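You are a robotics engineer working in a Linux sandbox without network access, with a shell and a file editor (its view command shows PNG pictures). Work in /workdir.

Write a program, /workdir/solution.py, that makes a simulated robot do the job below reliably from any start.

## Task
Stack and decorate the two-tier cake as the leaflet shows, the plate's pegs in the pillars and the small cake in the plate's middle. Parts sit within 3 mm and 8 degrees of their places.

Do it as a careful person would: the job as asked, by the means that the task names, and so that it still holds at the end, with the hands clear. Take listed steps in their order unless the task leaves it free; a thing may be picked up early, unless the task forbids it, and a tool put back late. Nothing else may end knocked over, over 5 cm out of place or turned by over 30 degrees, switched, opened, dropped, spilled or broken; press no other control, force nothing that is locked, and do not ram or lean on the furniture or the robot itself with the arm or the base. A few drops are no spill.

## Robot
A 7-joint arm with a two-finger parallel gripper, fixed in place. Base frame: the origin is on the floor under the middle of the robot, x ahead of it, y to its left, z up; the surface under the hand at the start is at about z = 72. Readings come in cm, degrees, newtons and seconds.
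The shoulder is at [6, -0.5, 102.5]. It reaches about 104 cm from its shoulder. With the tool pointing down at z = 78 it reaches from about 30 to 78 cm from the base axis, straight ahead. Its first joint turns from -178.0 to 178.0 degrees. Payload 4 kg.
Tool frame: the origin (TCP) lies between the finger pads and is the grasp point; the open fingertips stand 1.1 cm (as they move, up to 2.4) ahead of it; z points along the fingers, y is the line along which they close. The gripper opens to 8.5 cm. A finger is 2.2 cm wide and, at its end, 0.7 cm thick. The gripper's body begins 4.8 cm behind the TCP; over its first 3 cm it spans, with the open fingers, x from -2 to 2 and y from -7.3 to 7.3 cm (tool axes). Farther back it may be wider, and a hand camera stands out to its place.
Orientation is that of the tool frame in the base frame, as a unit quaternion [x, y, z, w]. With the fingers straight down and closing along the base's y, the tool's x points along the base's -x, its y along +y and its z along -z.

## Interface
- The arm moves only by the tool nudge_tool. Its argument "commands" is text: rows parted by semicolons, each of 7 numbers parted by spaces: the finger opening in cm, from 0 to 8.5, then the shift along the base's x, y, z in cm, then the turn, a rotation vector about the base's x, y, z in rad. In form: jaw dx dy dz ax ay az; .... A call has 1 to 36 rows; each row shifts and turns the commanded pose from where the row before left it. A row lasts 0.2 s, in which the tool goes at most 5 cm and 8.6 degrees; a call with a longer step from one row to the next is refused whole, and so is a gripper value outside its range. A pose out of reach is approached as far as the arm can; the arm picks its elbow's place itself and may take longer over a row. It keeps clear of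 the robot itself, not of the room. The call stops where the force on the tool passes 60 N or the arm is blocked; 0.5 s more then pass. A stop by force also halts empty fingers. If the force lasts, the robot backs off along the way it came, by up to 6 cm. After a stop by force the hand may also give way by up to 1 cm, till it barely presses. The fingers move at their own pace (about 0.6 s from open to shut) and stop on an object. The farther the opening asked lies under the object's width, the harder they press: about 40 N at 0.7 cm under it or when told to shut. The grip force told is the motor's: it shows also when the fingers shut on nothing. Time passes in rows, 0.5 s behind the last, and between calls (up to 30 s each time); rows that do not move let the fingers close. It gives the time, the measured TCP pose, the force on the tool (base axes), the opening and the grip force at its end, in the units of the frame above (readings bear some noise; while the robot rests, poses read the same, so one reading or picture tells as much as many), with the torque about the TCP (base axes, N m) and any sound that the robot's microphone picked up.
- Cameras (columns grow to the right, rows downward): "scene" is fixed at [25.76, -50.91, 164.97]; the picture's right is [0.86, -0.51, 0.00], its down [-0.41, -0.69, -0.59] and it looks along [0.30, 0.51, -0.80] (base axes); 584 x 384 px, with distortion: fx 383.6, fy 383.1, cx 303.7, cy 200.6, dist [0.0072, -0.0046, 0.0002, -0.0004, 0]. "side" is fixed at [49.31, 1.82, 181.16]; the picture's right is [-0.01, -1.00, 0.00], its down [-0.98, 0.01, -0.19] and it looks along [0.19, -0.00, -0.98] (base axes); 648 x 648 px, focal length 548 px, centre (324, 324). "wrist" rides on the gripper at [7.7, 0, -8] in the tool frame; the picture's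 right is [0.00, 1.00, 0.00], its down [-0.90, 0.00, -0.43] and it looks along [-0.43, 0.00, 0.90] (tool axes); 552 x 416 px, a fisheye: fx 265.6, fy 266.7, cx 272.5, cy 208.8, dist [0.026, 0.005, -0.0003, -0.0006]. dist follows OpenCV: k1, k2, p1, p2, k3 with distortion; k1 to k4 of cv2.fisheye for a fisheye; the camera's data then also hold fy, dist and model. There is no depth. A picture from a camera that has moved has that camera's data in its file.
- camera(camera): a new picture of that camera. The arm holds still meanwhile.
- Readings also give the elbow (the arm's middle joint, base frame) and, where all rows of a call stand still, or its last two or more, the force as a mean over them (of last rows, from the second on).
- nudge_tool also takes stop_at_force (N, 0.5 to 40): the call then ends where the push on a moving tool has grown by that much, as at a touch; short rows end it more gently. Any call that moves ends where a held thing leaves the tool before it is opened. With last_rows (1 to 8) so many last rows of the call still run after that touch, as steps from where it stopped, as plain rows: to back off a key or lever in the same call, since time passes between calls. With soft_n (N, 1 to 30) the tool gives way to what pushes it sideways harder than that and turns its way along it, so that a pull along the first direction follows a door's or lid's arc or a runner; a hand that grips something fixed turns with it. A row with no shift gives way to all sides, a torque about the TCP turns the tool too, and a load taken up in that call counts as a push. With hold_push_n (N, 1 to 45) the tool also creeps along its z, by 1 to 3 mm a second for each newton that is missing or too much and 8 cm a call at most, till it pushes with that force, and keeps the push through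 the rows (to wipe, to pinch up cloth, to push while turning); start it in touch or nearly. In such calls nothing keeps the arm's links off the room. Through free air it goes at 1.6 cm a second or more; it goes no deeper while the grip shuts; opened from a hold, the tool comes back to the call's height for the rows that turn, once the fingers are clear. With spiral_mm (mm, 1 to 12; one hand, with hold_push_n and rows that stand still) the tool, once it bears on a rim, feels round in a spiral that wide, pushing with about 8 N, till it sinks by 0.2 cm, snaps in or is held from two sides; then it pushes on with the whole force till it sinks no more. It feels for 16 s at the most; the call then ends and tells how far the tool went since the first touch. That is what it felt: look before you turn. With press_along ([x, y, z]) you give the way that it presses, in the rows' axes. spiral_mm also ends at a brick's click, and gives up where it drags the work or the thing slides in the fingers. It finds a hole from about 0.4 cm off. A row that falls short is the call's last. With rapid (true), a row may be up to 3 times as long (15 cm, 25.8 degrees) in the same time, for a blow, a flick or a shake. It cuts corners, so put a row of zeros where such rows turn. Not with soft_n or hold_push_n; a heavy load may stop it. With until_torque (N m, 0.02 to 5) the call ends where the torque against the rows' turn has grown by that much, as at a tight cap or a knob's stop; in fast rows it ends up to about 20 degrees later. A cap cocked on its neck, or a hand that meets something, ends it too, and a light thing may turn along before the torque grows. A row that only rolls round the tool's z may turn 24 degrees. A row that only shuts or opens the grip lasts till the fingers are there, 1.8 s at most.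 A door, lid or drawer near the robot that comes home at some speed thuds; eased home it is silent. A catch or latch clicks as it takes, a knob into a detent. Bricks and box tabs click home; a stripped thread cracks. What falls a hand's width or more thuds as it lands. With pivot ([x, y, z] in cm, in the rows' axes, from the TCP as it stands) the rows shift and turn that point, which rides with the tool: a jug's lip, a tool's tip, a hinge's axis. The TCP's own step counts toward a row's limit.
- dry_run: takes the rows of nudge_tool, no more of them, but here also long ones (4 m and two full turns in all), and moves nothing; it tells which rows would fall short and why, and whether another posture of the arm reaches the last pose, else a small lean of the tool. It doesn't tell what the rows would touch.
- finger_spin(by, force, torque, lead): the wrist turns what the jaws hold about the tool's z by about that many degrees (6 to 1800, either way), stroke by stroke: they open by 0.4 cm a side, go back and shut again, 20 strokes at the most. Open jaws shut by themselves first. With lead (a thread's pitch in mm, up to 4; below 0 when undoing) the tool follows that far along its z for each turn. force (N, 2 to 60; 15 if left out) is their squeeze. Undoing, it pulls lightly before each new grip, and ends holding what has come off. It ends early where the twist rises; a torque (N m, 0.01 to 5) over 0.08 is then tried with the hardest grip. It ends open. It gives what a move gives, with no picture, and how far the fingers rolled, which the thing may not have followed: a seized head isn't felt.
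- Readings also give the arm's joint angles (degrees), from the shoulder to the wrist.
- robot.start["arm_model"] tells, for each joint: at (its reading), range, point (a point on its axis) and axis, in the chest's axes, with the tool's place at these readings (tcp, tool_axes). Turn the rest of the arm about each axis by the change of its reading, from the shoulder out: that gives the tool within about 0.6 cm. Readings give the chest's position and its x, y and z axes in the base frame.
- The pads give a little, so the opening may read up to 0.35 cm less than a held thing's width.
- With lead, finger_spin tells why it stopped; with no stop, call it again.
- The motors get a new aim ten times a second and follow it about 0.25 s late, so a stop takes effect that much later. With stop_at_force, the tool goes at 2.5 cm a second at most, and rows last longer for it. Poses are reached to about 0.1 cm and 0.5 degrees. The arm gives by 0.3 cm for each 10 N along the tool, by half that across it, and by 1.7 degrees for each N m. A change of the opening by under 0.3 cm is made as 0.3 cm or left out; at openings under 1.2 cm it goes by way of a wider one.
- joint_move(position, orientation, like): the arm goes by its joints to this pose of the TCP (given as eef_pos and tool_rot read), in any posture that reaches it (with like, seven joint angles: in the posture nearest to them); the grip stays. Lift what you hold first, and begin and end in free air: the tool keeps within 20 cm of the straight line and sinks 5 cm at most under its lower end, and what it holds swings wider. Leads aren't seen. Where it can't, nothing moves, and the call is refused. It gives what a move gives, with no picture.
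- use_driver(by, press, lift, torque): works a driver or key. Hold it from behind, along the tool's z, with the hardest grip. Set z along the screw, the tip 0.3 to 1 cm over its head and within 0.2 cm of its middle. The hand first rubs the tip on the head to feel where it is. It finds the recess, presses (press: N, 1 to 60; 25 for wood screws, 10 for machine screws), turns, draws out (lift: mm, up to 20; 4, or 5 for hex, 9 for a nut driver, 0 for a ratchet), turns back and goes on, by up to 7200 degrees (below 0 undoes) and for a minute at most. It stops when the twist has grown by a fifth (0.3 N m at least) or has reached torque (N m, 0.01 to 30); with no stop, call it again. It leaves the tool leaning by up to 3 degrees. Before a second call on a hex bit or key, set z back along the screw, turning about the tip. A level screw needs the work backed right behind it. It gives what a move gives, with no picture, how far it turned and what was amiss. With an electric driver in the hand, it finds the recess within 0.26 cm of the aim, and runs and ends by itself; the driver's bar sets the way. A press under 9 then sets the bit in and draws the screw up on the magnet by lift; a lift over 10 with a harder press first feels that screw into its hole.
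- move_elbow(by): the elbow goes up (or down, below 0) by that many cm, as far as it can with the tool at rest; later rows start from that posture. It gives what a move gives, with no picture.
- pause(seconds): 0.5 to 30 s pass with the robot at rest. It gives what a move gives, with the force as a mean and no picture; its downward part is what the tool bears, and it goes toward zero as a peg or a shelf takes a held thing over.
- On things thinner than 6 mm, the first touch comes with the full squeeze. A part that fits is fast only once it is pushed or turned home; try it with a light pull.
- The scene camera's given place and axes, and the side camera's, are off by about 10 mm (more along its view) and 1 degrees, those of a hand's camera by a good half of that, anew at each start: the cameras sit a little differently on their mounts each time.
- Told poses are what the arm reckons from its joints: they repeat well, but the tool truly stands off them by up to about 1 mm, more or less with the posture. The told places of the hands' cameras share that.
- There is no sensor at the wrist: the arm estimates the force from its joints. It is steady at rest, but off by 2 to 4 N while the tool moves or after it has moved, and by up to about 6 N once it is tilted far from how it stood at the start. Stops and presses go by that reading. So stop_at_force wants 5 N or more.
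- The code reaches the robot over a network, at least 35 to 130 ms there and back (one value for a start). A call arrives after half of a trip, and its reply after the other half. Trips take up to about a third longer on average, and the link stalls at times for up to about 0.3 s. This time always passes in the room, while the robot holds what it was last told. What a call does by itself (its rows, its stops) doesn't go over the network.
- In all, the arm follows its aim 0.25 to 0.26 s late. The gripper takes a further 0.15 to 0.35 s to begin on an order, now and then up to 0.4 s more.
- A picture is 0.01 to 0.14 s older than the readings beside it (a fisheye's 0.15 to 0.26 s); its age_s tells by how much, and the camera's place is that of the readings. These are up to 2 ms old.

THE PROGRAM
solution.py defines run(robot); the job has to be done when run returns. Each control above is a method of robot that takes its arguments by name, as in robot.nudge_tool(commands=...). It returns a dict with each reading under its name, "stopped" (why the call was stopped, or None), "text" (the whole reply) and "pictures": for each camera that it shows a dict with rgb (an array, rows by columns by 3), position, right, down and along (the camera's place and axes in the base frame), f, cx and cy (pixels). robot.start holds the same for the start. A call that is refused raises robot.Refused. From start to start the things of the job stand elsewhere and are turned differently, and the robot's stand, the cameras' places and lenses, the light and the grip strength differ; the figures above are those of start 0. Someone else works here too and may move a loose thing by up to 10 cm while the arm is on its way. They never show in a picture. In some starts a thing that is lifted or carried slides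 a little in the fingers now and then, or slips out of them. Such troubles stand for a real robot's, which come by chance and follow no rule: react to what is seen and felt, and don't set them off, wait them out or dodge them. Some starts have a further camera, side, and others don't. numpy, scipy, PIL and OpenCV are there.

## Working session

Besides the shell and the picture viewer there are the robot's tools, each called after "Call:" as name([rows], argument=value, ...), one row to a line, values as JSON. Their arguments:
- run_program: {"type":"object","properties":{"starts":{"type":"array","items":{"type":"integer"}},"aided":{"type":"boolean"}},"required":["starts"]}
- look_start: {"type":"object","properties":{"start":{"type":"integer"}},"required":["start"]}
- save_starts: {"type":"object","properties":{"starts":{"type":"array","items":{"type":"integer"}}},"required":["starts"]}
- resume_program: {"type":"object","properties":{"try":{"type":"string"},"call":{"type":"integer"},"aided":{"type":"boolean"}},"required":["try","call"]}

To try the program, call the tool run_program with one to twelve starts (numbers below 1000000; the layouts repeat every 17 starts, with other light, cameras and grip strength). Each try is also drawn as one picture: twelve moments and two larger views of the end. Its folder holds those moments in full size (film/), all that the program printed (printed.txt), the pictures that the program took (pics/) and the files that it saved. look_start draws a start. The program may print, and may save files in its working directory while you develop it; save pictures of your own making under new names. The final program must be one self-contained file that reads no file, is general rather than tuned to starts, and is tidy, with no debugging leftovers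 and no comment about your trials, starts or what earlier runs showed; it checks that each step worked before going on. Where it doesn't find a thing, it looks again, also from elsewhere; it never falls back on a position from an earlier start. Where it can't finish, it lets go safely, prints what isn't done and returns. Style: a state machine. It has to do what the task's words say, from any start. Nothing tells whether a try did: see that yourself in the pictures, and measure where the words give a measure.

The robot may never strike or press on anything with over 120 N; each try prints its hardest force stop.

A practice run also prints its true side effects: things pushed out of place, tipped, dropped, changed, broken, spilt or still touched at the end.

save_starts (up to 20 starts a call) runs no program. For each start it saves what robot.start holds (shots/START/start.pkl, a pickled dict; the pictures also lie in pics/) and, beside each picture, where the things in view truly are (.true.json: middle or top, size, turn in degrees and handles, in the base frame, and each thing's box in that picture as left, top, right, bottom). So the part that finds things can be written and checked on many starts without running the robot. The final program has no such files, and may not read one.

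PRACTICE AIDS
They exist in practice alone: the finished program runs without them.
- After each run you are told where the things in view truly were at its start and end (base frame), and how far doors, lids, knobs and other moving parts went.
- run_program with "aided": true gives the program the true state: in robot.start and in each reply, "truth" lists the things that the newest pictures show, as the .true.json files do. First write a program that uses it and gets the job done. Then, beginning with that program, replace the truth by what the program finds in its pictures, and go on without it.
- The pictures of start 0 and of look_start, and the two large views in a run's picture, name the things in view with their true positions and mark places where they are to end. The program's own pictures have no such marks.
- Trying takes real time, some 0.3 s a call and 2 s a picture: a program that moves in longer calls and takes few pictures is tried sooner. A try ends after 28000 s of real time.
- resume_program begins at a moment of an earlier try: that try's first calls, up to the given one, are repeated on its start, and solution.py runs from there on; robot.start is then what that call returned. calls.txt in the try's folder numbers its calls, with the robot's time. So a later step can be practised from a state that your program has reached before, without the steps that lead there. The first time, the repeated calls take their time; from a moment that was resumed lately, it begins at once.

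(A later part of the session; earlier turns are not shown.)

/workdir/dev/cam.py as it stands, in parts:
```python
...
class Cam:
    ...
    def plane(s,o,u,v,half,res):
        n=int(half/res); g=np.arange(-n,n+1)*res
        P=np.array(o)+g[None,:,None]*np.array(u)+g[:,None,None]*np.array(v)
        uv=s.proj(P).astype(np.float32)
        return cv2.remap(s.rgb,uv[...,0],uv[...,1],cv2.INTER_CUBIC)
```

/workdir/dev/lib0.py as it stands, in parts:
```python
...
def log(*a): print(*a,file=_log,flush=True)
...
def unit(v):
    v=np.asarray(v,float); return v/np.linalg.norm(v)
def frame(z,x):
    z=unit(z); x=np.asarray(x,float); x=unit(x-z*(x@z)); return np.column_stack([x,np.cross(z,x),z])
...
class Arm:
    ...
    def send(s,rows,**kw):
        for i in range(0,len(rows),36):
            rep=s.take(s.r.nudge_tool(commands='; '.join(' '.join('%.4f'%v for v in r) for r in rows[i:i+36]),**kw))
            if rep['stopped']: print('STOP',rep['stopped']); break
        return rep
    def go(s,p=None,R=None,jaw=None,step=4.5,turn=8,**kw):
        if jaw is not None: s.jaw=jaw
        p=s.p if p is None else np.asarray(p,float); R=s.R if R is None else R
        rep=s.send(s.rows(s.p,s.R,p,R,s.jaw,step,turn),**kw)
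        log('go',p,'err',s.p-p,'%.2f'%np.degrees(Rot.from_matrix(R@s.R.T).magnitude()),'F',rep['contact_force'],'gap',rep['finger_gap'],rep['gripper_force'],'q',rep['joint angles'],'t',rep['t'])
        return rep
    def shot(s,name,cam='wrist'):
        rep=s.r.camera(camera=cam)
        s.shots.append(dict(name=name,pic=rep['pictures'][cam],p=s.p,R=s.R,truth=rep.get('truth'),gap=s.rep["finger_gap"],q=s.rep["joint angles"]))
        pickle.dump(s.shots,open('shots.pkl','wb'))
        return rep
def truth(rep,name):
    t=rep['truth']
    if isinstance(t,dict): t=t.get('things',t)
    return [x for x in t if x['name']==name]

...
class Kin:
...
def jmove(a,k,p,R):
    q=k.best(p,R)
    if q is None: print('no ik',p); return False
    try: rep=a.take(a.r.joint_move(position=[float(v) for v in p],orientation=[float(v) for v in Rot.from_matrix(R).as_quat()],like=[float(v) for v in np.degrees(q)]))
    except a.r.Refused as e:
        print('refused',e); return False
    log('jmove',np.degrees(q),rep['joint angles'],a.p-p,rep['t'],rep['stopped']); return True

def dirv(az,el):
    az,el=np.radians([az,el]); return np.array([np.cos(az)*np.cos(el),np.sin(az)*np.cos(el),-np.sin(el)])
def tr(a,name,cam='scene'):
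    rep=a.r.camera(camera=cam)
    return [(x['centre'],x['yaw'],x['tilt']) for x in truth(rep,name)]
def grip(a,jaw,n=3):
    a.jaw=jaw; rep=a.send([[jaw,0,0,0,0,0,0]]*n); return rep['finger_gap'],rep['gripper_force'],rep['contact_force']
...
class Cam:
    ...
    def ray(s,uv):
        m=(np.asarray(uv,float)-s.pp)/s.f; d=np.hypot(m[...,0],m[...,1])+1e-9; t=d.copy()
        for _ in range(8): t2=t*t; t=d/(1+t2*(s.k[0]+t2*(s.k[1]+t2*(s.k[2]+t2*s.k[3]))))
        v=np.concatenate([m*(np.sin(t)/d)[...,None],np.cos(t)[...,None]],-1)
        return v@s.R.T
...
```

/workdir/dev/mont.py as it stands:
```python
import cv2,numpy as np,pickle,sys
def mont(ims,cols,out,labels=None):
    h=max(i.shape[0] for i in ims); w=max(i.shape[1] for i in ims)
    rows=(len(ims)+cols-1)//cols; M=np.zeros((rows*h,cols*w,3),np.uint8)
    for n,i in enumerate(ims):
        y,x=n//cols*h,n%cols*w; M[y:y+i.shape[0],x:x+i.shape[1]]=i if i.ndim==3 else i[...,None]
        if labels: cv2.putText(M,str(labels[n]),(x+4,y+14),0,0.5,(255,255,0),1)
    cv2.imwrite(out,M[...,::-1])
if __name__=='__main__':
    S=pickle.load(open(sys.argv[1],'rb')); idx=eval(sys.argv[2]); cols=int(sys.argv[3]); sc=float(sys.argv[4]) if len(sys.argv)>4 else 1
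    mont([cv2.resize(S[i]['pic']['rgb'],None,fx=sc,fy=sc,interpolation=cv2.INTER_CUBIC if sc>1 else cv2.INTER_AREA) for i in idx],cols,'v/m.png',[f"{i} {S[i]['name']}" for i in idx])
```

Call:
run_program(starts=[10,4], aided=true)

```text
start 10: the program ran to its end; ended at 80 s after 64 calls; force stops 0; side effects: none; picture: runs/018_start10/film.png
truly, at the start (base frame, cm): large iced cake middle [61.5, -0.2, 76.8], turned 172.0 degrees; cake pillar middle [62.2, 31.4, 77.2], turned -89.0 degrees; cake pillar middle [54.9, 18.7, 74.1], turned 32.0 degrees; cake pillar middle [66.5, 19.1, 74.1], turned -22.0 degrees; cake pillar middle [58.8, 26.2, 74.1], turned -111.0 degrees; sugar rose middle [48.1, -16.5, 75.3], turned -34.0 degrees; separator plate middle [42.8, 24.5, 73.7], turned -48.0 degrees; small iced cake middle [45.6, -30.3, 75.6], turned -98.0 degrees; sugar wreath middle [40.1, -18.9, 73.6], turned 88.0 degrees; heart topper middle [61.9, -24.9, 73.7], turned -23.0 degrees; green prep board middle [53.5, -0.4, 73.6], turned -89.0 degrees
truly, at the end (base frame, cm): large iced cake middle [61.5, -0.2, 76.8], turned 172.0 degrees; cake pillar middle [62.2, 31.4, 77.2], turned -89.0 degrees; cake pillar middle [54.9, 18.7, 74.1], turned 32.0 degrees; cake pillar middle [66.6, 19.1, 74.1], turned -22.0 degrees; cake pillar middle [58.8, 26.2, 74.1], turned -111.0 degrees; sugar rose middle [48.1, -16.5, 75.3], turned -34.0 degrees; separator plate middle [42.8, 24.5, 73.7], turned -48.0 degrees; small iced cake middle [58.5, -30.4, 75.6], turned -91.0 degrees; sugar wreath middle [40.1, -18.9, 73.6], turned 88.0 degrees; heart topper middle [64.3, -23.6, 73.7], turned -2.0 degrees; sugared doughnut middle [52.8,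 -56.9, 88.8]; cooking apple middle [58.5, -51.7, 66.6], turned 2.0 degrees; cooking apple middle [47.1, -52.4, 66.6], turned -8.0 degrees; pasta roller crank middle [85.3, -24.5, 92.8], turned to -0.0 degrees (shut 0.0, open 360.0); doughnut tray middle [57.5, -63.0, 87.8], turned -90.0 degrees; green prep board middle [53.5, -0.4, 73.6], turned -89.0 degrees
truly, parts that move: pasta roller crank turns from 0 (shut) to 360 (open) degrees: -0 at the start, -0 to -0 on the way, -0 at the end; cooking apple basket slides from 0 (shut) to 250 (open) mm: 0 at the start, 0 to 0 on the way, 0 at the end
STOP stopped in row 1: the held thing left the tool; the commanded pose is now the measured one

start 4: the program ran to its end; ended at 213 s after 190 calls; force stops 0; side effects: cake upper broken; picture: runs/018_start4/film.png
truly, at the start (base frame, cm): large iced cake middle [64.9, 2.2, 76.8], turned 95.0 degrees; cake pillar middle [64.6, 15.9, 74.1], turned 74.0 degrees; cake pillar middle [67.9, 21.6, 74.1], turned -25.0 degrees; cake pillar middle [71.6, 21.5, 77.2], turned -89.0 degrees; cake pillar middle [47.2, 0.9, 74.1], turned 178.0 degrees; sugar rose middle [52.0, -12.4, 75.3], turned -89.0 degrees; separator plate middle [54.7, 31.0, 73.7], turned 114.0 degrees; small iced cake middle [52.6, -24.1, 75.6], turned 60.0 degrees; sugar wreath middle [70.8, -32.1, 73.6], turned 119.0 degrees; heart topper middle [68.9, -13.0, 73.7], turned 39.0 degrees; green prep board middle [62.4, 1.8, 73.6], turned -89.0 degrees
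truly, at the end (base frame, cm): large iced cake middle [64.9, 2.2, 76.8], turned 95.0 degrees; cake pillar middle [64.6, 15.9, 74.1], turned 74.0 degrees; cake pillar middle [67.8, 21.6, 74.1], turned -25.0 degrees; cake pillar middle [71.6, 21.5, 77.2], turned -89.0 degrees; cake pillar middle [47.1, 0.9, 74.1], turned 178.0 degrees; sugar rose middle [52.0, -12.4, 75.3], turned -89.0 degrees; separator plate middle [54.7, 31.0, 73.7], turned 114.0 degrees; small iced cake middle [44.6, -20.5, 74.1], turned 39.0 degrees; sugar wreath middle [70.7, -32.1, 73.6], turned 119.0 degrees; heart topper middle [68.9, -13.0, 73.7], turned 39.0 degrees; green prep board middle [62.4, 1.8, 73.6], turned -89.0 degrees; cooking apple middle [57.1, -52.4, 66.6], turned -8.0 degrees
truly, parts that move: pasta roller crank turns from 0 (shut) to 360 (open) degrees: -0 at the start, -0 to -0 on the way, -0 at the end; cooking apple basket slides from 0 (shut) to 250 (open) mm: 0 at the start, 0 to 0 on the way, 0 at the end
STOP stopped in row 1: the held thing left the tool; the commanded pose is now the measured one
```

```bash
cd /workdir && for R in $(ls -d runs/* | tail -2); do echo $R; grep '@' $R/log.txt | cut -c1-200; done
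```

```text
runs/018_start10
@ 1 [1.5, 1.5] edge 2.04 -> 1.18 gain 0.86 travel 2.10 gap 7.32 [2.0, 2.5, 3.7, 4.6] ([47.8, -30.4, 75.6], -95.0, 0) None
@ 1 [1.5, 1.5] edge 1.18 -> 0.36 gain 0.82 travel 2.20 gap 7.76 [3.3, 6.0] ([50.0, -30.4, 75.6], -94.0, 0) None
@ 1 [0, 1.5, 1.5] edge 0.36 -> 0.14 gain 0.22 travel 2.80 gap 7.84 [4.3, 7.5] ([52.8, -30.3, 75.6], -93.0, 0) None
@ 1 [0, 1.5, 1.5] edge 0.14 -> -0.21 gain 0.35 travel 2.60 gap 7.88 [4.9, 7.0] ([55.4, -30.4, 75.6], -93.0, 0) None
@ home (np.float64(1.2516239591181693), ([47.1, -30.3, 75.6], -93.0, 0))
@ -1 [1.5, 1.5] edge 1.25 -> 3.93 gain 2.67 travel 0.30 gap 7.80 [14.3, 4.9] ([46.8, -30.2, 75.6], -94.0, 0) None
@ 1 [0, 1.5, 1.5] edge 2.09 -> 1.70 gain 0.39 travel 2.60 gap 7.24 [0.2, 2.2, 3.9, 5.8] ([49.5, -30.5, 75.6], -92.0, 0) None
@ 1 [0, 1.5, 1.5] edge 1.70 -> 1.62 gain 0.08 travel 3.00 gap 7.56 [2.3, 5.6, 8.0] ([52.5, -30.4, 75.6], -91.0, 0) None
@ 1 [0, 1.5, 1.5] edge 1.62 -> 1.70 gain -0.08 travel 3.10 gap 7.60 [2.6, 4.7, 6.8] ([55.6, -30.4, 75.6], -91.0, 0) None
@ 1 [0, 1.5, 1.5] edge 1.70 -> 1.55 gain 0.15 travel 2.90 gap 7.48 [3.1, 4.3, 6.7] ([58.5, -30.4, 75.6], -91.0, 0) None
@ w 8.68 l 10.62
runs/018_start4
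@ 1 [1.5, 1.5] edge 2.33 -> -0.68 gain 3.01 travel 0.00 gap 7.03 [0.1, 0.1, 0.1, 0.1] ([52.6, -24.1, 75.6], 60.0, 0) None
@ home (np.float64(-0.5612340333595427), ([52.6, -24.1, 74.4], 60.0, 0))
@ -1 [1.5, 1.5] edge -0.56 -> -0.51 gain 0.05 travel 2.41 gap 8.15 [14.0, 14.7] ([50.4, -23.1, 74.2], 60.0, 1) None
@ -1 [1.5, 1.5] edge -0.51 -> -0.55 gain -0.04 travel 2.82 gap 8.09 [7.3, 11.6] ([47.8, -22.0, 74.2], 59.0, 1) None
@ -1 [1.5, 1.5] edge -0.55 -> -0.58 gain -0.03 travel 0.19 gap 7.95 [3.7, 7.0] ([47.6, -22.0, 74.1], 58.0, 1) None
@ -1 [1.5, 1.5] edge -0.58 -> -0.54 gain 0.04 travel 0.00 gap 7.99 [6.3, 9.5] ([47.6, -22.0, 74.0], 58.0, 1) None
@ -1 [1.5, 1.5] edge -0.54 -> -0.57 gain -0.03 travel 0.01 gap 7.89 [0.9, 3.4] ([47.7, -21.7, 74.1], 58.0, 0) None
@ 1 [0, 1.5, 1.5] edge -0.57 -> -0.38 gain -0.20 travel 0.03 gap 7.79 [1.7, 2.6] ([47.7, -21.8, 74.2], 58.0, 0) None
@ home (np.float64(-2.5870589017640957), ([50.8, -22.6, 74.1], 38.0, 0))
@ -1 [0, 1.5, 1.5] edge -2.59 -> -2.43 gain 0.15 travel 2.62 gap 7.79 [0.9, 3.1] ([48.3, -21.8, 74.1], 39.0, 0) None
@ -1 [0, 1.5, 1.5] edge -2.43 -> -1.96 gain 0.47 travel 1.17 gap 7.89 [1.9, 3.1] ([47.2, -21.4, 74.1], 44.0, 0) None
@ -1 [0, 1.5, 1.5] edge -1.96 -> -1.84 gain 0.12 travel -0.13 gap 7.85 [2.9, 4.7] ([47.3, -21.5, 74.0], 44.0, 0) None
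@ -1 [1.5, 1.5] edge -1.84 -> -1.88 gain -0.04 travel 0.13 gap 7.79 [1.6, 2.8] ([47.2, -21.4, 74.1], 44.0, 0) None
@ -1 [1.5, 1.5] edge -1.88 -> -1.83 gain 0.05 travel 0.03 gap 7.79 [2.0, 3.2] ([47.2, -21.3, 74.0], 44.0, 0) None
@ 1 [0, 0, 1.5, 1.5] edge -1.83 -> -2.39 gain 0.57 travel 2.32 gap 7.79 [1.7, 3.8] ([49.3, -22.3, 74.0], 39.0, 0) None
@ home (np.float64(-3.010950128758277), ([52.2, -23.5, 74.0], 31.0, 0))
@ -1 [0, 0, 1.5, 1.5] edge -3.01 -> -2.40 gain 0.62 travel 2.29 gap 7.89 [2.7, 2.1] ([50.2, -22.3, 74.0], 38.0, 0) None
@ -1 [0, 0, 1.5, 1.5] edge -2.40 -> -1.89 gain 0.51 travel 2.56 gap 7.85 [1.8, 3.8] ([47.8, -21.4, 74.0], 43.0, 0) None
@ -1 [0, 0, 1.5, 1.5] edge -1.89 -> -1.76 gain 0.13 travel 0.63 gap 7.85 [3.1, 3.8] ([47.2, -21.2, 74.0], 46.0, 0) None
@ -1 [1.5, 1.5] edge -1.76 -> -1.72 gain 0.03 travel 0.13 gap 7.85 [2.9, 4.0] ([47.1, -21.1, 74.0], 45.0, 0) None
@ -1 [1.5, 1.5] edge -1.72 -> -1.79 gain -0.07 travel 0.19 gap 7.85 [2.8, 3.5] ([46.9, -21.1, 74.0], 44.0, 0) None
@ 1 [2.5] edge -1.79 -> -2.53 gain 0.74 travel 1.68 gap 7.89 [3.2, 4.5] ([48.4, -21.9, 74.0], 41.0, 0) None
@ home (np.float64(-3.023566875916396), ([52.3, -23.6, 74.0], 36.0, 0))
@ -1 [2.5] edge -3.02 -> -2.60 gain 0.42 travel 1.74 gap 7.95 [3.6, 3.4] ([50.7, -22.9, 74.0], 39.0, 0) None
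@ -1 [2.5] edge -2.60 -> -2.34 gain 0.26 travel 2.16 gap 7.92 [2.1, 3.6] ([48.8, -21.8, 74.0], 42.0, 0) None
@ -1 [2.5] edge -2.34 -> -2.19 gain 0.15 travel 2.22 gap 7.79 [1.8, 2.9] ([46.8, -20.8, 74.0], 43.0, 0) None
@ -1 [1.5, 1.5] edge -2.19 -> -2.16 gain 0.03 travel 0.09 gap 7.89 [3.5, 4.5] ([46.7, -20.8, 74.0], 44.0, 0) None
@ -1 [1.5, 1.5] edge -2.16 -> -2.20 gain -0.04 travel 0.09 gap 7.89 [3.6, 4.7] ([46.6, -20.8, 74.0], 43.0, 0) None
@ 1 [0, 2.5] edge -2.20 -> -2.67 gain 0.47 travel 1.81 gap 7.89 [3.3, 4.7] ([48.2, -21.7, 74.0], 37.0, 0) None
@ home (np.float64(-3.059199064374), ([52.5, -23.6, 74.0], 33.0, 0))
@ -1 [0, 2.5] edge -3.06 -> -2.67 gain 0.39 travel 1.87 gap 8.05 [4.2, 3.4] ([50.8, -22.8, 74.0], 37.0, 0) None
@ -1 [0, 2.5] edge -2.67 -> -2.52 gain 0.15 travel 2.41 gap 7.92 [2.4, 4.1] ([48.6, -21.8, 74.0], 39.0, 0) None
@ -1 [0, 2.5] edge -2.52 -> -2.03 gain 0.50 travel 1.94 gap 7.89 [2.5, 4.3] ([46.9, -20.8, 74.0], 43.0, 1) None
@ -1 [1.5, 1.5] edge -2.03 -> -2.03 gain -0.01 travel 0.00 gap 7.89 [2.7, 4.4] ([46.9, -20.8, 74.0], 43.0, 0) None
@ -1 [1.5, 1.5] edge -2.03 -> -1.99 gain 0.04 travel 0.00 gap 7.85 [2.4, 3.3] ([46.9, -20.8, 74.0], 43.0, 0) None
@ 1 [0, 0, 2.5] edge -1.99 -> -2.54 gain 0.55 travel 1.65 gap 7.79 [2.1, 3.0] ([48.4, -21.5, 74.0], 37.0, 1) None
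@ home (np.float64(-3.054984206717614), ([52.4, -23.4, 74.0], 31.0, 0))
@ -1 [0, 0, 2.5] edge -3.05 -> -2.68 gain 0.38 travel 1.78 gap 8.05 [2.7, 4.4] ([50.8, -22.6, 74.0], 34.0, 0) None
@ -1 [0, 0, 2.5] edge -2.68 -> -2.41 gain 0.27 travel 2.41 gap 7.92 [2.0, 3.3] ([48.6, -21.6, 74.0], 37.0, 0) None
@ -1 [0, 0, 2.5] edge -2.41 -> -2.06 gain 0.35 travel 1.72 gap 7.92 [2.8, 3.8] ([47.1, -20.7, 74.0], 40.0, 1) None
@ -1 [1.5, 1.5] edge -2.06 -> -2.15 gain -0.09 travel 0.35 gap 7.79 [2.5, 3.3] ([46.8, -20.5, 74.0], 39.0, 1) None
@ -1 [1.5, 1.5] edge -2.15 -> -2.12 gain 0.03 travel -0.09 gap 7.89 [3.3, 4.1] ([46.9, -20.5, 74.0], 39.0, 1) None
@ w 10.28 l 11.30
```

```bash
cd /workdir && head -12 runs/018_start4/log.txt | cut -c1-260; echo; head -6 runs/018_start10/log.txt | cut -c1-260;  head -6 runs/017_start4/log.txt | cut -c1-260; grep -n "" runs/018_start4/calls.txt | sed -n 1,14p | cut -c1-300
```

```text
jmove [-27.55  31.42  -0.13  72.27   0.1   76.34   7.4 ] [-27.6, 31.3, -0.5, 72.5, 0.5, 76.1, 6.8] [-0.01  0.04  0.01] 9.4 None
go [ 47.46 -22.23  82.4 ] err [ 0.9  -0.3   3.09] 11.33 F [-0.1, -2.0, 1.7] gap 8.51 0.1 q [-59.5, 43.3, -31.1, 144.9, -0.7, -53.7, 26.5] t 12.5
go [ 47.46 -22.23  76.4 ] err [ 0.89 -0.36  8.82] 10.78 F [-0.2, -1.8, 0.4] gap 8.51 0.0 q [-66.7, 48.9, -42.0, 145.0, -7.6, -56.3, 38.0] t 13.6
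go [ 49.34 -22.91  76.4 ] err [-0.55  0.04  6.18] 7.86 F [-1.1, -2.1, 1.0] gap 8.51 0.1 q [-84.1, 98.8, -85.4, 144.9, -25.8, -84.5, 98.9] t 16.4
go [ 49.28 -23.05  82.58] err [-0.33  0.06  0.  ] 6.92 F [-1.5, -1.2, 0.0] gap 8.51 0.1 q [-84.2, 100.2, -85.2, 145.0, -24.0, -85.1, 99.9] t 17.2
@ 1 [1.5, 1.5] edge 2.33 -> -0.68 gain 3.01 travel 0.00 gap 7.03 [0.1, 0.1, 0.1, 0.1] ([52.6, -24.1, 75.6], 60.0, 0) None
go [ 51.79 -23.99  76.4 ] err [-0.13  0.02  1.48] 1.81 F [-6.1, 1.2, 27.5] gap 8.61 2.0 q [-87.3, 108.4, -68.0, 139.0, 3.3, -76.4, 96.5] t 26.7
go [ 51.79 -23.99  76.4 ] err [-0.06  0.04  0.93] 0.74 F [-11.7, 0.8, 44.6] gap 8.65 2.1 q [-86.7, 107.8, -67.9, 138.5, 2.1, -76.5, 96.0] t 27.8
@ home (np.float64(-0.5612340333595427), ([52.6, -24.1, 74.4], 60.0, 0))
@ -1 [1.5, 1.5] edge -0.56 -> -0.51 gain 0.05 travel 2.41 gap 8.15 [14.0, 14.7] ([50.4, -23.1, 74.2], 60.0, 1) None
@ -1 [1.5, 1.5] edge -0.51 -> -0.55 gain -0.04 travel 2.82 gap 8.09 [7.3, 11.6] ([47.8, -22.0, 74.2], 59.0, 1) None
@ -1 [1.5, 1.5] edge -0.55 -> -0.58 gain -0.03 travel 0.19 gap 7.95 [3.7, 7.0] ([47.6, -22.0, 74.1], 58.0, 1) None

jmove [-38.03  27.88  -0.66  78.28   0.26  73.83  37.4 ] [-36.7, 27.7, 1.3, 78.5, -0.6, 73.7, 37.9] [0.   0.03 0.05] 9.7 None
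go [ 40.13 -30.3   82.4 ] err [ 0.07 -0.08 -0.02] 0.12 F [-1.2, 1.3, -0.7] gap 8.53 0.0 q [-121.4, 84.3, -65.6, 130.0, -13.0, -9.5, 110.9] t 12.4
go [ 40.13 -30.3   76.4 ] err [-0.07  0.14 -0.1 ] 0.32 F [-1.1, -0.7, 1.2] gap 8.53 0.0 q [-121.6, 93.0, -60.0, 127.1, -6.6, -10.4, 114.0] t 13.4
go [ 42.13 -30.3   76.4 ] err [ 0.05 -0.06 -0.03] 0.34 F [-4.2, 1.5, 0.0] gap 8.53 0.3 q [-118.1, 93.5, -61.3, 126.3, -7.1, -13.2, 112.6] t 15.4
@ 1 [1.5, 1.5] edge 2.04 -> 1.18 gain 0.86 travel 2.10 gap 7.32 [2.0, 2.5, 3.7, 4.6] ([47.8, -30.4, 75.6], -95.0, 0) None
@ 1 [1.5, 1.5] edge 1.18 -> 0.36 gain 0.82 travel 2.20 gap 7.76 [3.3, 6.0] ([50.0, -30.4, 75.6], -94.0, 0) None
jmove [-27.55  31.42  -0.13  72.27   0.1   76.34   7.4 ] [-27.5, 31.3, -0.2, 72.4, 0.2, 76.2, 7.3] [-0.03  0.02  0.02] 9.4 None
go [ 47.46 -22.23  82.4 ] err [ 0.84 -0.42  3.04] 11.03 F [0.1, -2.2, 0.2] gap 8.51 0.1 q [-59.5, 43.7, -31.1, 145.1, -0.6, -54.6, 26.5] t 12.5
go [ 47.46 -22.23  76.4 ] err [ 0.89 -0.41  8.69] 10.91 F [-0.4, -1.0, 0.2] gap 8.51 0.0 q [-70.1, 52.1, -47.6, 144.8, -11.6, -57.5, 44.0] t 13.9
go [ 49.34 -22.91  76.4 ] err [-0.62  0.1   6.37] 8.22 F [-0.6, -2.3, 2.1] gap 8.51 0.1 q [-83.6, 97.7, -85.4, 145.0, -26.7, -84.7, 98.1] t 16.6
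go [ 49.29 -23.02  82.77] err [ 0.06 -0.17 -0.06] 4.99 F [-1.8, -2.8, -0.3] gap 8.51 0.1 q [-84.9, 103.1, -85.3, 144.9, -20.9, -84.9, 102.0] t 17.8
go [ 47.94 -22.67  76.4 ] err [-0.04 -0.06  0.05] 0.26 F [-2.0, -1.9, -0.3] gap 7.42 0.0 q [-94.9, 122.9, -73.2, 144.1, 1.1, -79.9, 115.2] t 21.9
1:1 0.1 s camera
2:2 9.4 s joint_move
3:3 12.5 s nudge_tool
4:4 13.6 s nudge_tool
5:5 16.4 s nudge_tool
6:6 16.5 s camera
7:7 17.2 s nudge_tool
8:8 17.3 s camera
9:9 18.6 s nudge_tool
10:10 19.8 s nudge_tool
11:11 21.1 s nudge_tool
12:12 22.3 s nudge_tool
13:13 23.5 s nudge_tool
14:14 23.5 s camera
```

View /workdir/runs/018_start4/film.png

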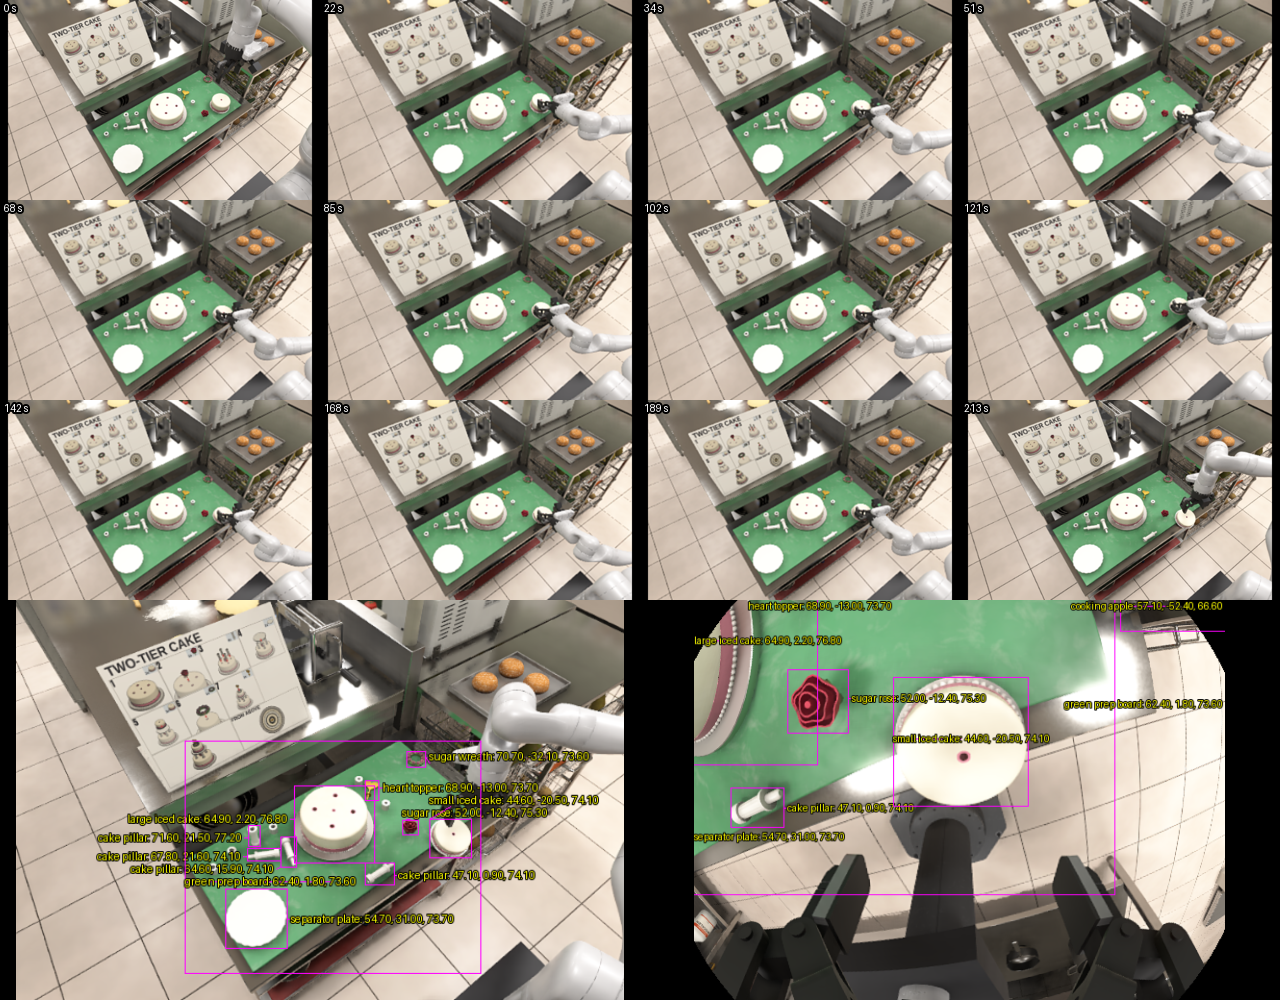

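```bash
cd /workdir && python3 - <<'E'
import pickle,sys,numpy as np,cv2
sys.path.insert(0,'dev')
from mont import mont
from cam import Cam
ims=[]
for f in ('runs/018_start10','runs/018_start4','runs/014_start5'):
    S=pickle.load(open(f+'/shots.pkl','rb')); s=S[-1]
    t=[x for x in s['truth'] if x['name']=='small iced cake'][0]; print(t)
    c=Cam(s['pic']); ims.append(c.plane([*t['centre'][:2],t['foot_top_z'][1]-.4],[0,-1,0],[-1,0,0],7,0.03))
mont(ims,3,'v/m.png')
E
```

```text
{'name': 'small iced cake', 'centre': [58.5, -30.4, 75.6], 'size': [10.6, 10.6, 5.3], 'yaw': -91.0, 'tilt': 0, 'foot_top_z': [73.0, 78.3]}
{'name': 'small iced cake', 'centre': [44.6, -20.5, 74.1], 'size': [10.6, 10.6, 5.3], 'yaw': 39.0, 'tilt': 15, 'foot_top_z': [69.6, 78.5]}
{'name': 'small iced cake', 'centre': [65.1, -32.7, 75.6], 'size': [10.6, 10.6, 5.3], 'yaw': -158.0, 'tilt': 0, 'foot_top_z': [73.0, 78.3]}
```

View /workdir/v/m.png

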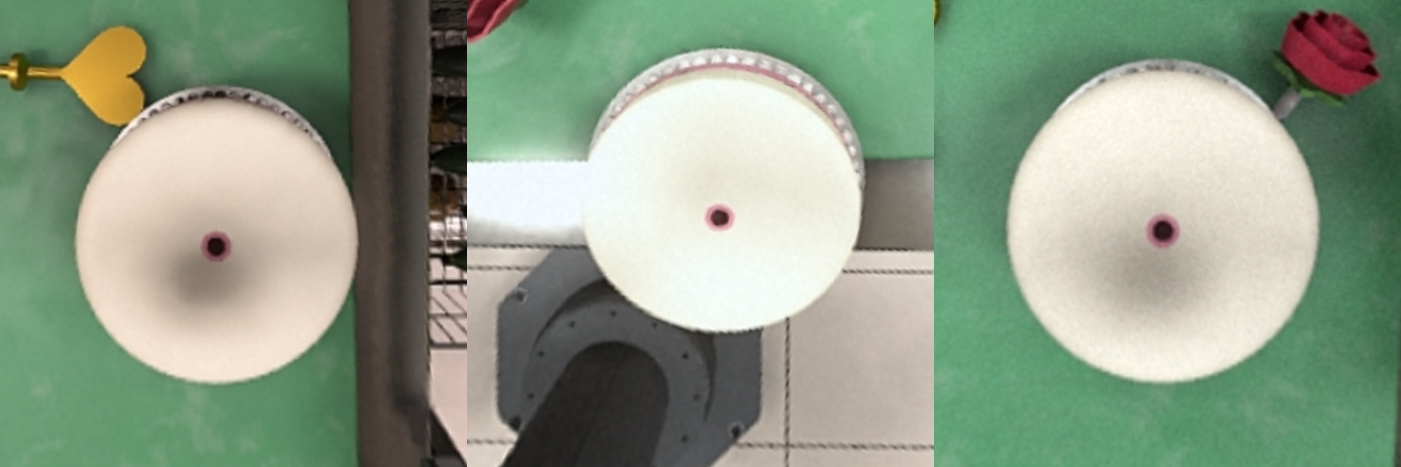

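```bash
cd /workdir && cat > dev/e1.py <<'E'
def run(robot):
    a=Arm(robot); k=Kin(robot.start); N='small iced cake'
    c=np.array(tr(a,N,'side')[0][0])
    az=70 if c[0]<42 else 10
    h=dirv(az,0); Z=76.6
    def E():
        t=tr(a,N,'wrist'); return (np.array(t[0][0])-a.p)@h-1.1,t[0]
    def shut(j):
        n=max(1,int((a.jaw-j)/0.31)); fs=[]
        for x in np.linspace(a.jaw,j,n+1)[1:]: a.send([[x,0,0,0,0,0,0]]); fs.append(a.rep['gripper_force'])
        a.jaw=j; return fs
    def aim(d): return 2*np.sqrt(4.78**2-min(max(d,0),2.3)**2)*0.83
    st={'n':0}
    def stroke(pat,sg):
        d0,t0=st['e']; fs=shut(min(aim(d0),7.7)); g=a.rep['finger_gap']; j=a.jaw
        st['n']+=1
        if st['n']<4: a.shot('shut')
        a.jaw=8.5; rep=a.send([[8.5 if o else j,*(sg*max(x,0.02)*h),0,0,0] for o,x in pat]); d2,t2=st['e']=E()
        if a.rep['finger_gap']<8.4: grip(a,8.5,1)
        log('@',sg,pat,'edge %.2f -> %.2f gain %.2f travel %.2f gap %.2f'%(d0,d2,sg*(d0-d2),sg*(np.array(t2[0])-t0[0])@h,g),fs,t2,rep['stopped'])
        return d2
    D=frame([0,0,-1],h)
    jmove(a,k,[*c[:2],100],D)
    p0=np.array([c[0],c[1],Z])-3.1*h
    a.go(p0-2*h+[0,0,6],D); a.go(p0-2*h,D); a.go(p0,D,step=0.3); a.shot('fork')
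    for pat in ([(0,1.0),(1,2.0)],[(1,3.0)],[(0,2.0),(1,0)],[(0,1.5),(1,1.0)],[(1,1.5)]):
        d=E()[0]
        if d>2.1: a.go(a.p+(d-2.0)*h,D,step=0.3)
        st['e']=E()
        for n in range(4):
            d=stroke(pat if n<2 else [(0,1.0),(1,2.0)],1)
            if d<-0.4: break
        if d>0.3: break
        log('@ hold',shut(8.0)); a.go(a.p+[0,0,2],D,step=0.5); a.go([*a.p[:2],Z+2],D,step=0.5); log('@ lifted',E(),a.rep['finger_gap'],a.rep['gripper_force'])
        off=(np.array(st['e'][1][0])-c)@h-2
        tgt=a.p-off*h
        a.go(tgt,D,step=1); log('@ carried',E()); a.go([*tgt[:2],Z],D,step=0.5); grip(a,8.5,1)
        st['e']=E(); d=st['e'][0]; log('@ home',st['e'])
        for n in range(5):
            if d>1.9: break
            d=stroke(pat if n<3 else [(0,1.0),(1,2.0)],-1)
    a.go(a.p-2*h,D,step=0.5)
    a.go(a.p+[0,0,12])
E
cat dev/lib0.py dev/e1.py > solution.py
```

```text
(no output)
```

Call:
run_program(starts=[10,14], aided=true)

```text
start 10: the program ran to its end; ended at 116 s after 108 calls; force stops 0; side effects: none; picture: runs/019_start10/film.png
truly, at the start (base frame, cm): large iced cake middle [61.5, -0.2, 76.8], turned 172.0 degrees; cake pillar middle [62.2, 31.4, 77.2], turned -89.0 degrees; cake pillar middle [54.9, 18.7, 74.1], turned 32.0 degrees; cake pillar middle [66.5, 19.1, 74.1], turned -22.0 degrees; cake pillar middle [58.8, 26.2, 74.1], turned -111.0 degrees; sugar rose middle [48.1, -16.5, 75.3], turned -34.0 degrees; separator plate middle [42.8, 24.5, 73.7], turned -48.0 degrees; small iced cake middle [45.6, -30.3, 75.6], turned -98.0 degrees; sugar wreath middle [40.1, -18.9, 73.6], turned 88.0 degrees; heart topper middle [61.9, -24.9, 73.7], turned -23.0 degrees; green prep board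 middle [53.5, -0.4, 73.6], turned -89.0 degrees
truly, at the end (base frame, cm): large iced cake middle [61.5, -0.2, 76.8], turned 172.0 degrees; cake pillar middle [62.2, 31.4, 77.2], turned -89.0 degrees; cake pillar middle [54.9, 18.7, 74.1], turned 32.0 degrees; cake pillar middle [66.6, 19.1, 74.1], turned -22.0 degrees; cake pillar middle [58.8, 26.2, 74.1], turned -111.0 degrees; sugar rose middle [48.1, -16.5, 75.3], turned -34.0 degrees; separator plate middle [42.8, 24.5, 73.7], turned -48.0 degrees; small iced cake middle [57.2, -28.0, 75.6], turned -88.0 degrees; sugar wreath middle [40.1, -18.9, 73.6], turned 88.0 degrees; heart topper middle [64.9, -23.9, 73.7], turned -15.0 degrees; sugared doughnut middle [52.8, -56.9, 88.8]; cooking apple middle [58.5, -51.7, 66.6], turned 2.0 degrees; cooking apple middle [47.1, -52.4, 66.6], turned -8.0 degrees; green prep board middle [53.5, -0.4, 73.6], turned -89.0 degrees; pasta roller crank middle [85.3, -24.5, 92.8], turned to -0.0 degrees (shut 0.0, open 360.0); doughnut tray middle [57.5, -63.0, 87.8], turned -90.0 degrees
truly, parts that move: pasta roller crank turns from 0 (shut) to 360 (open) degrees: -0 at the start, -0 to -0 on the way, -0 at the end; cooking apple basket slides from 0 (shut) to 250 (open) mm: 0 at the start, 0 to 0 on the way, 0 at the end
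STOP stopped in row 1: the held thing left the tool; the commanded pose is now the measured one
STOP stopped in row 1: the held thing left the tool; the commanded pose is now the measured one
STOP stopped in row 1: the held thing left the tool; the commanded pose is now the measured one
STOP stopped in row 1: the held thing left the tool; the commanded pose is now the measured one

start 14: the program ran to its end; ended at 40 s after 38 calls; force stops 0; side effects: none; picture: runs/019_start14/film.png
truly, at the start (base frame, cm): large iced cake middle [51.9, -7.7, 76.8], turned -90.0 degrees; cake pillar middle [62.5, 7.8, 74.1], turned 138.0 degrees; cake pillar middle [64.3, 17.9, 77.2], turned -90.0 degrees; cake pillar middle [59.3, 26.7, 74.0], turned -177.0 degrees; cake pillar middle [59.8, 19.0, 74.1], turned -28.0 degrees; sugar rose middle [52.0, -33.4, 75.3], turned 98.0 degrees; separator plate middle [42.9, 18.3, 73.7], turned 124.0 degrees; small iced cake middle [40.4, -37.2, 75.6], turned -153.0 degrees; sugar wreath middle [59.2, -31.4, 73.6], turned -45.0 degrees; heart topper middle [64.0, -22.1, 76.9], turned -90.0 degrees; green prep board middle [53.4, -7.7, 73.6], turned -90.0 degrees; two-tier cake leaflet middle [88.6, -1.9, 100.6], turned -90.0 degrees
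truly, at the end (base frame, cm): large iced cake middle [51.9, -7.7, 76.8], turned -90.0 degrees; cake pillar middle [62.5, 7.8, 74.1], turned 138.0 degrees; cake pillar middle [64.3, 17.9, 77.2], turned -90.0 degrees; cake pillar middle [59.1, 26.7, 74.0], turned -176.0 degrees; cake pillar middle [59.8, 19.0, 74.1], turned -28.0 degrees; sugar rose middle [52.0, -33.4, 75.3], turned 98.0 degrees; separator plate middle [42.9, 18.3, 73.7], turned 124.0 degrees; small iced cake middle [44.7, -25.5, 75.6], turned -152.0 degrees; sugar wreath middle [59.2, -31.4, 73.6], turned -45.0 degrees; heart topper middle [64.0, -22.1, 76.9], turned -90.0 degrees; green prep board middle [53.4, -7.7, 73.6], turned -90.0 degrees; sugared doughnut middle [52.8, -66.9, 88.8]; cooking apple middle [47.1, -62.4, 66.6], turned -8.0 degrees; sugared doughnut middle [62.0, -67.1, 88.8]; cooking apple middle [58.5, -61.7, 66.6], turned 2.0 degrees; pasta roller crank middle [85.3, -34.5, 92.8], turned to -0.0 degrees (shut 0.0, open 360.0)
truly, parts that move: cooking apple basket slides from 0 (shut) to 250 (open) mm: 0 at the start, 0 to 0 on the way, 0 at the end; pasta roller crank turns from 0 (shut) to 360 (open) degrees: -0 at the start, -0 to -0 on the way, -0 at the end
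```

```bash
cd /workdir && for R in $(ls -d runs/* | tail -2); do echo $R; grep '@' $R/log.txt | cut -c1-200; done; python3 dev/mont.py $R/shots.pkl "range(0,4)" 2 1.3
```

```text
runs/019_start10
@ 1 [(0, 1.0), (1, 2.0)] edge 2.08 -> 1.59 gain 0.49 travel 2.55 gap 7.24 [1.6, 2.5, 4.8, 6.5] ([48.1, -29.8, 75.6], -96.0, 0) None
@ 1 [(0, 1.0), (1, 2.0)] edge 1.59 -> 0.62 gain 0.97 travel 2.02 gap 7.60 [2.4, 5.0, 6.9] ([50.1, -29.5, 75.6], -93.0, 0) None
@ 1 [(0, 1.0), (1, 2.0)] edge 0.62 -> -0.65 gain 1.27 travel 1.73 gap 7.84 [4.8, 8.3] ([51.8, -29.2, 75.7], -93.0, 0) None
@ hold [3.5]
@ lifted (np.float64(-0.5288355456399106), ([51.9, -29.1, 77.6], -91.0, 0)) 8.08 3.0
@ carried (np.float64(-0.5108758723563324), ([47.7, -29.8, 77.2], -90.0, 3))
@ home (np.float64(-0.5404201049466928), ([47.7, -29.9, 75.6], -90.0, 0))
@ -1 [(0, 1.0), (1, 2.0)] edge -0.54 -> 0.91 gain 1.45 travel 1.53 gap 7.80 [7.4, 10.9] ([46.2, -30.2, 75.6], -89.0, 0) None
@ -1 [(0, 1.0), (1, 2.0)] edge 0.91 -> 2.78 gain 1.87 travel 1.12 gap 8.60 [6.7, 29.2] ([45.1, -30.4, 75.6], -91.0, 0) None
@ 1 [(1, 3.0)] edge 1.98 -> 2.35 gain -0.38 travel 3.37 gap 7.32 [0.4, 2.2, 3.6, 4.3] ([48.4, -29.7, 75.6], -94.0, 0) None
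@ 1 [(1, 3.0)] edge 2.35 -> 1.41 gain 0.94 travel 2.02 gap 6.96 [0.3, 3.1, 3.6, 4.8] ([50.4, -29.4, 75.6], -86.0, 0) None
@ 1 [(0, 1.0), (1, 2.0)] edge 1.41 -> 1.01 gain 0.40 travel 2.65 gap 7.60 [5.3, 4.4] ([53.0, -28.9, 75.6], -87.0, 0) None
@ 1 [(0, 1.0), (1, 2.0)] edge 1.01 -> 0.15 gain 0.86 travel 2.14 gap 7.76 [6.7, 5.4] ([55.1, -28.5, 75.6], -88.0, 0) None
@ hold [8.3]
@ lifted (np.float64(0.25667931947631306), ([55.2, -28.5, 77.1], -88.0, 2)) 7.97 3.7
@ carried (np.float64(0.16978310348188064), ([47.6, -29.9, 77.2], -88.0, 2))
@ home (np.float64(0.18774277676545115), ([47.6, -29.8, 75.6], -88.0, 0))
@ -1 [(1, 3.0)] edge 0.19 -> 3.07 gain 2.88 travel 0.20 gap 7.80 [3.8, 6.3] ([47.4, -29.8, 75.6], -89.0, 0) None
@ 1 [(0, 2.0), (1, 0)] edge 2.00 -> 2.18 gain -0.18 travel 2.15 gap 7.28 [1.5, 1.9, 2.8, 6.5] ([49.5, -29.3, 75.6], -87.0, 0) None
@ 1 [(0, 2.0), (1, 0)] edge 2.18 -> 2.84 gain -0.67 travel 2.73 gap 7.08 [2.0, 4.1, 4.2, 5.0] ([52.2, -28.9, 75.6], -87.0, 0) None
@ 1 [(0, 1.0), (1, 2.0)] edge 2.84 -> 2.61 gain 0.24 travel 2.75 gap 6.87 [0.2, 0.1, 0.1, 2.3] ([54.9, -28.4, 75.6], -88.0, 0) None
@ 1 [(0, 1.0), (1, 2.0)] edge 2.61 -> 1.96 gain 0.65 travel 2.33 gap 6.96 [0.0, 0.0, 3.1, 1.8] ([57.2, -28.0, 75.6], -88.0, 0) None
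runs/019_start14
@ 1 [(0, 1.0), (1, 2.0)] edge 2.19 -> 2.51 gain -0.32 travel 3.29 gap 7.11 [2.7, 5.0, 5.2, 6.3] ([41.7, -33.7, 75.6], -151.0, 0) None
@ 1 [(0, 1.0), (1, 2.0)] edge 2.51 -> 3.19 gain -0.68 travel 3.70 gap 7.00 [0.0, 12.3, 0.5, 4.9] ([42.9, -30.2, 75.6], -155.0, 0) None
@ 1 [(0, 1.0), (1, 2.0)] edge 3.19 -> 2.09 gain 1.11 travel 1.84 gap 6.97 [0.1, 0.1, 0.1, 0.4] ([43.6, -28.5, 75.6], -153.0, 0) None
@ 1 [(0, 1.0), (1, 2.0)] edge 2.09 -> 2.32 gain -0.23 travel 3.20 gap 7.24 [2.4, 5.3, 5.2, 6.7] ([44.7, -25.5, 75.6], -152.0, 0) None
```

View /workdir/v/m.png

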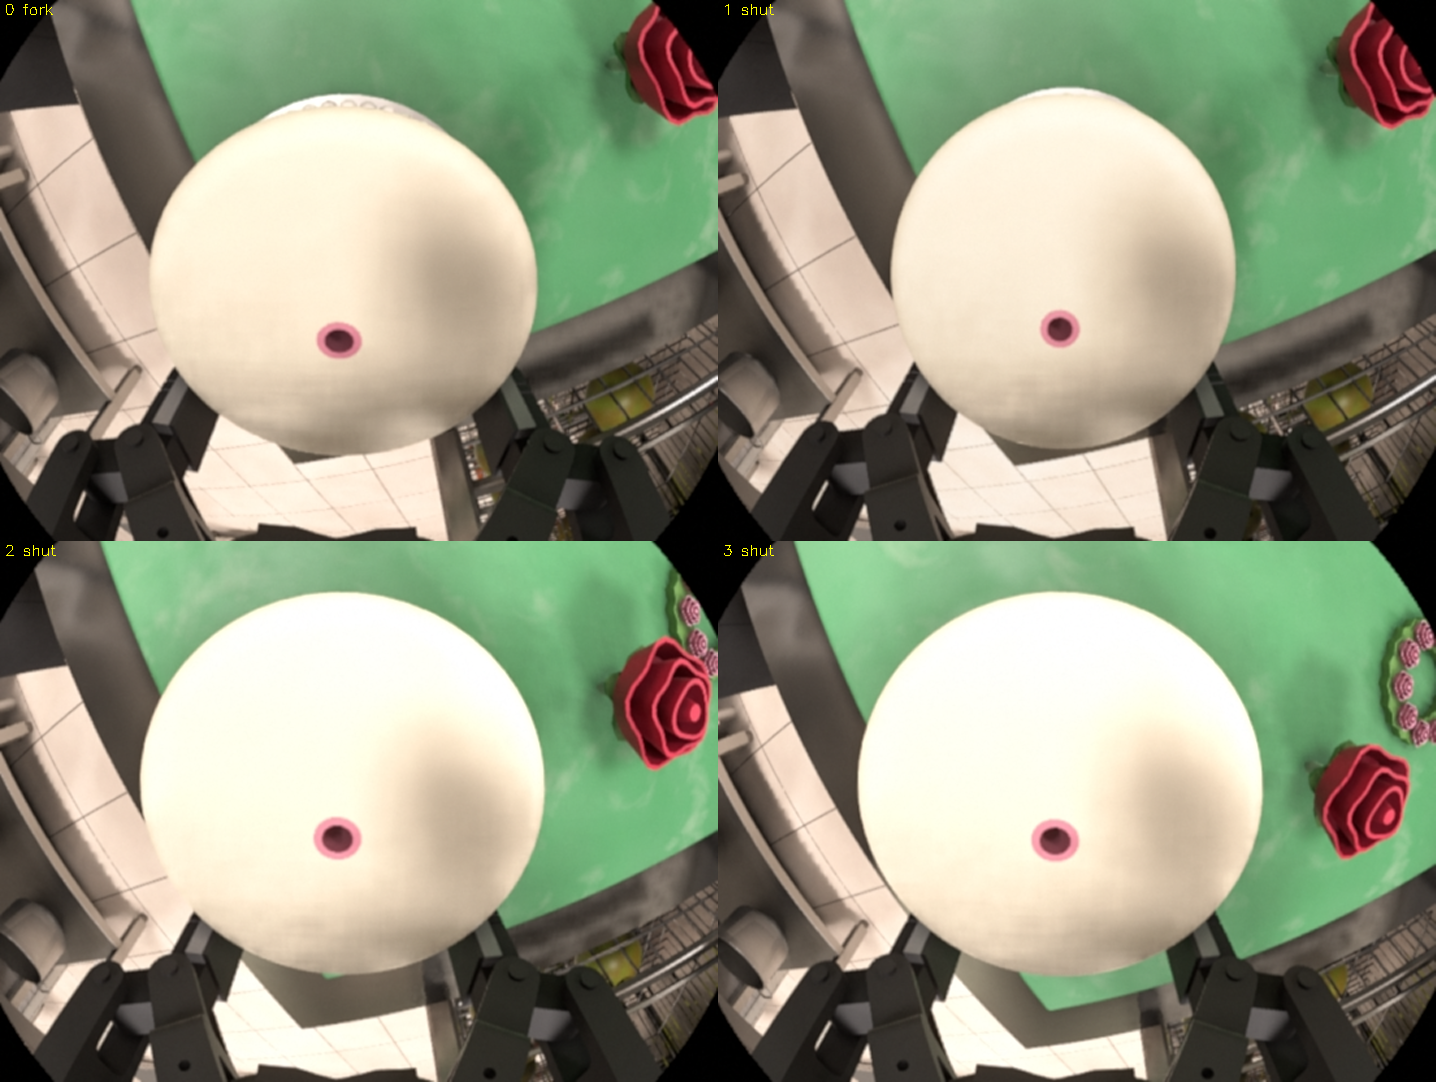

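```bash
cd /workdir && python3 - <<'E'
import pickle,sys,numpy as np,cv2
sys.path.insert(0,'dev')
from cam import Cam
S=pickle.load(open('runs/004_start14/shots.pkl','rb'))
for i,uvs in ((2,[(105,164)]),(4,[(141,268)]),(6,[(275,295)]),(8,[(446,149)]),(12,[(198,172),(301,145)]),(14,[(187,183),(352,182),(428,166)]),(17,[(312,214)])):
    c=Cam(S[i]['pic'])
    for uv in uvs:
        r=c.ray(uv); print(i,c.c+r*(75.2-c.c[2])/r[2])
E
cat > dev/e1.py <<'E'
def run(robot):
    a=Arm(robot); k=Kin(robot.start); N='small iced cake'
    rep=robot.camera(camera='side'); c=np.array(truth(rep,N)[0]['centre']); B=np.array(truth(rep,'green prep board')[0]['centre'])
    Hd=B+[1.6,-14.4,0]; Hd[2]=c[2]
    h=unit(Hd-c); Z=76.6
    def E():
        t=tr(a,N,'wrist'); return round((np.array(t[0][0])-a.p)@h-1.1,2),t[0],a.rep['finger_gap'],a.rep['gripper_force'],a.rep['contact_force']
    D=frame([0,0,-1],h)
    jmove(a,k,[*c[:2],100],D)
    p0=np.array([c[0],c[1],Z])-3.1*h
    a.go(p0-2*h+[0,0,6],D); a.go(p0-2*h,D); a.go(p0,D,step=0.3)
    p1=np.array([Hd[0],Hd[1],Z])-(6.5+3.1)*h
    a.go(p1-0.5*h,D,step=1); log('@',E()); a.shot('near')
    for d in (0,0.5,1,1.5,2,2.5,3):
        a.go(p1+d*h,D,step=0.25); e=E(); log('@',d,e)
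        if e[0]<-0.6: break
    a.shot('in')
    a.go(a.p-0.5*h,D,step=0.25); log('@ back',E())
    p=a.p.copy()
    for j in (8.2,7.9): grip(a,j,1)
    log('@ hold',E())
    for _ in range(2): a.go(p+[0,0,3],D,step=0.5)
    log('@ lifted',E()); robot.pause(seconds=10); log('@',E())
    a.go(p-5*h+[0,0,3],D,step=1); log('@ carried',E()); a.go(p-5*h,D,step=0.5); grip(a,8.5,1); log('@ set',E())
    for z in (0.5,1,1.5,2,2.5,3,4):
        a.go(p-5*h+[0,0,z],D,step=0.25); log('@ up',z,E())
    a.go(a.p+[0,0,8]); a.shot('end')
E
cat dev/lib0.py dev/e1.py > solution.py
```

```text
2 [ 52.76569092 -22.22822931  75.2       ]
4 [ 52.91767104 -22.07986818  75.2       ]
6 [ 52.59951312 -22.27685665  75.2       ]
8 [ 52.926948   -22.54988914  75.2       ]
12 [62.54391054 12.24859468 75.2       ]
12 [64.10138681  6.1804313  75.2       ]
14 [62.45902297 24.31884545 75.2       ]
14 [62.63505262 12.10222987 75.2       ]
14 [64.18640636  5.86787558 75.2       ]
17 [62.48708807 24.1840612  75.2       ]
```

```bash
cd /workdir && sed -i 's/Hd=B+\[1.6,-14.4,0\]/Hd=B+[-0.6,-14.5,0]/' dev/e1.py && cat dev/lib0.py dev/e1.py > solution.py
```

```text
(no output)
```

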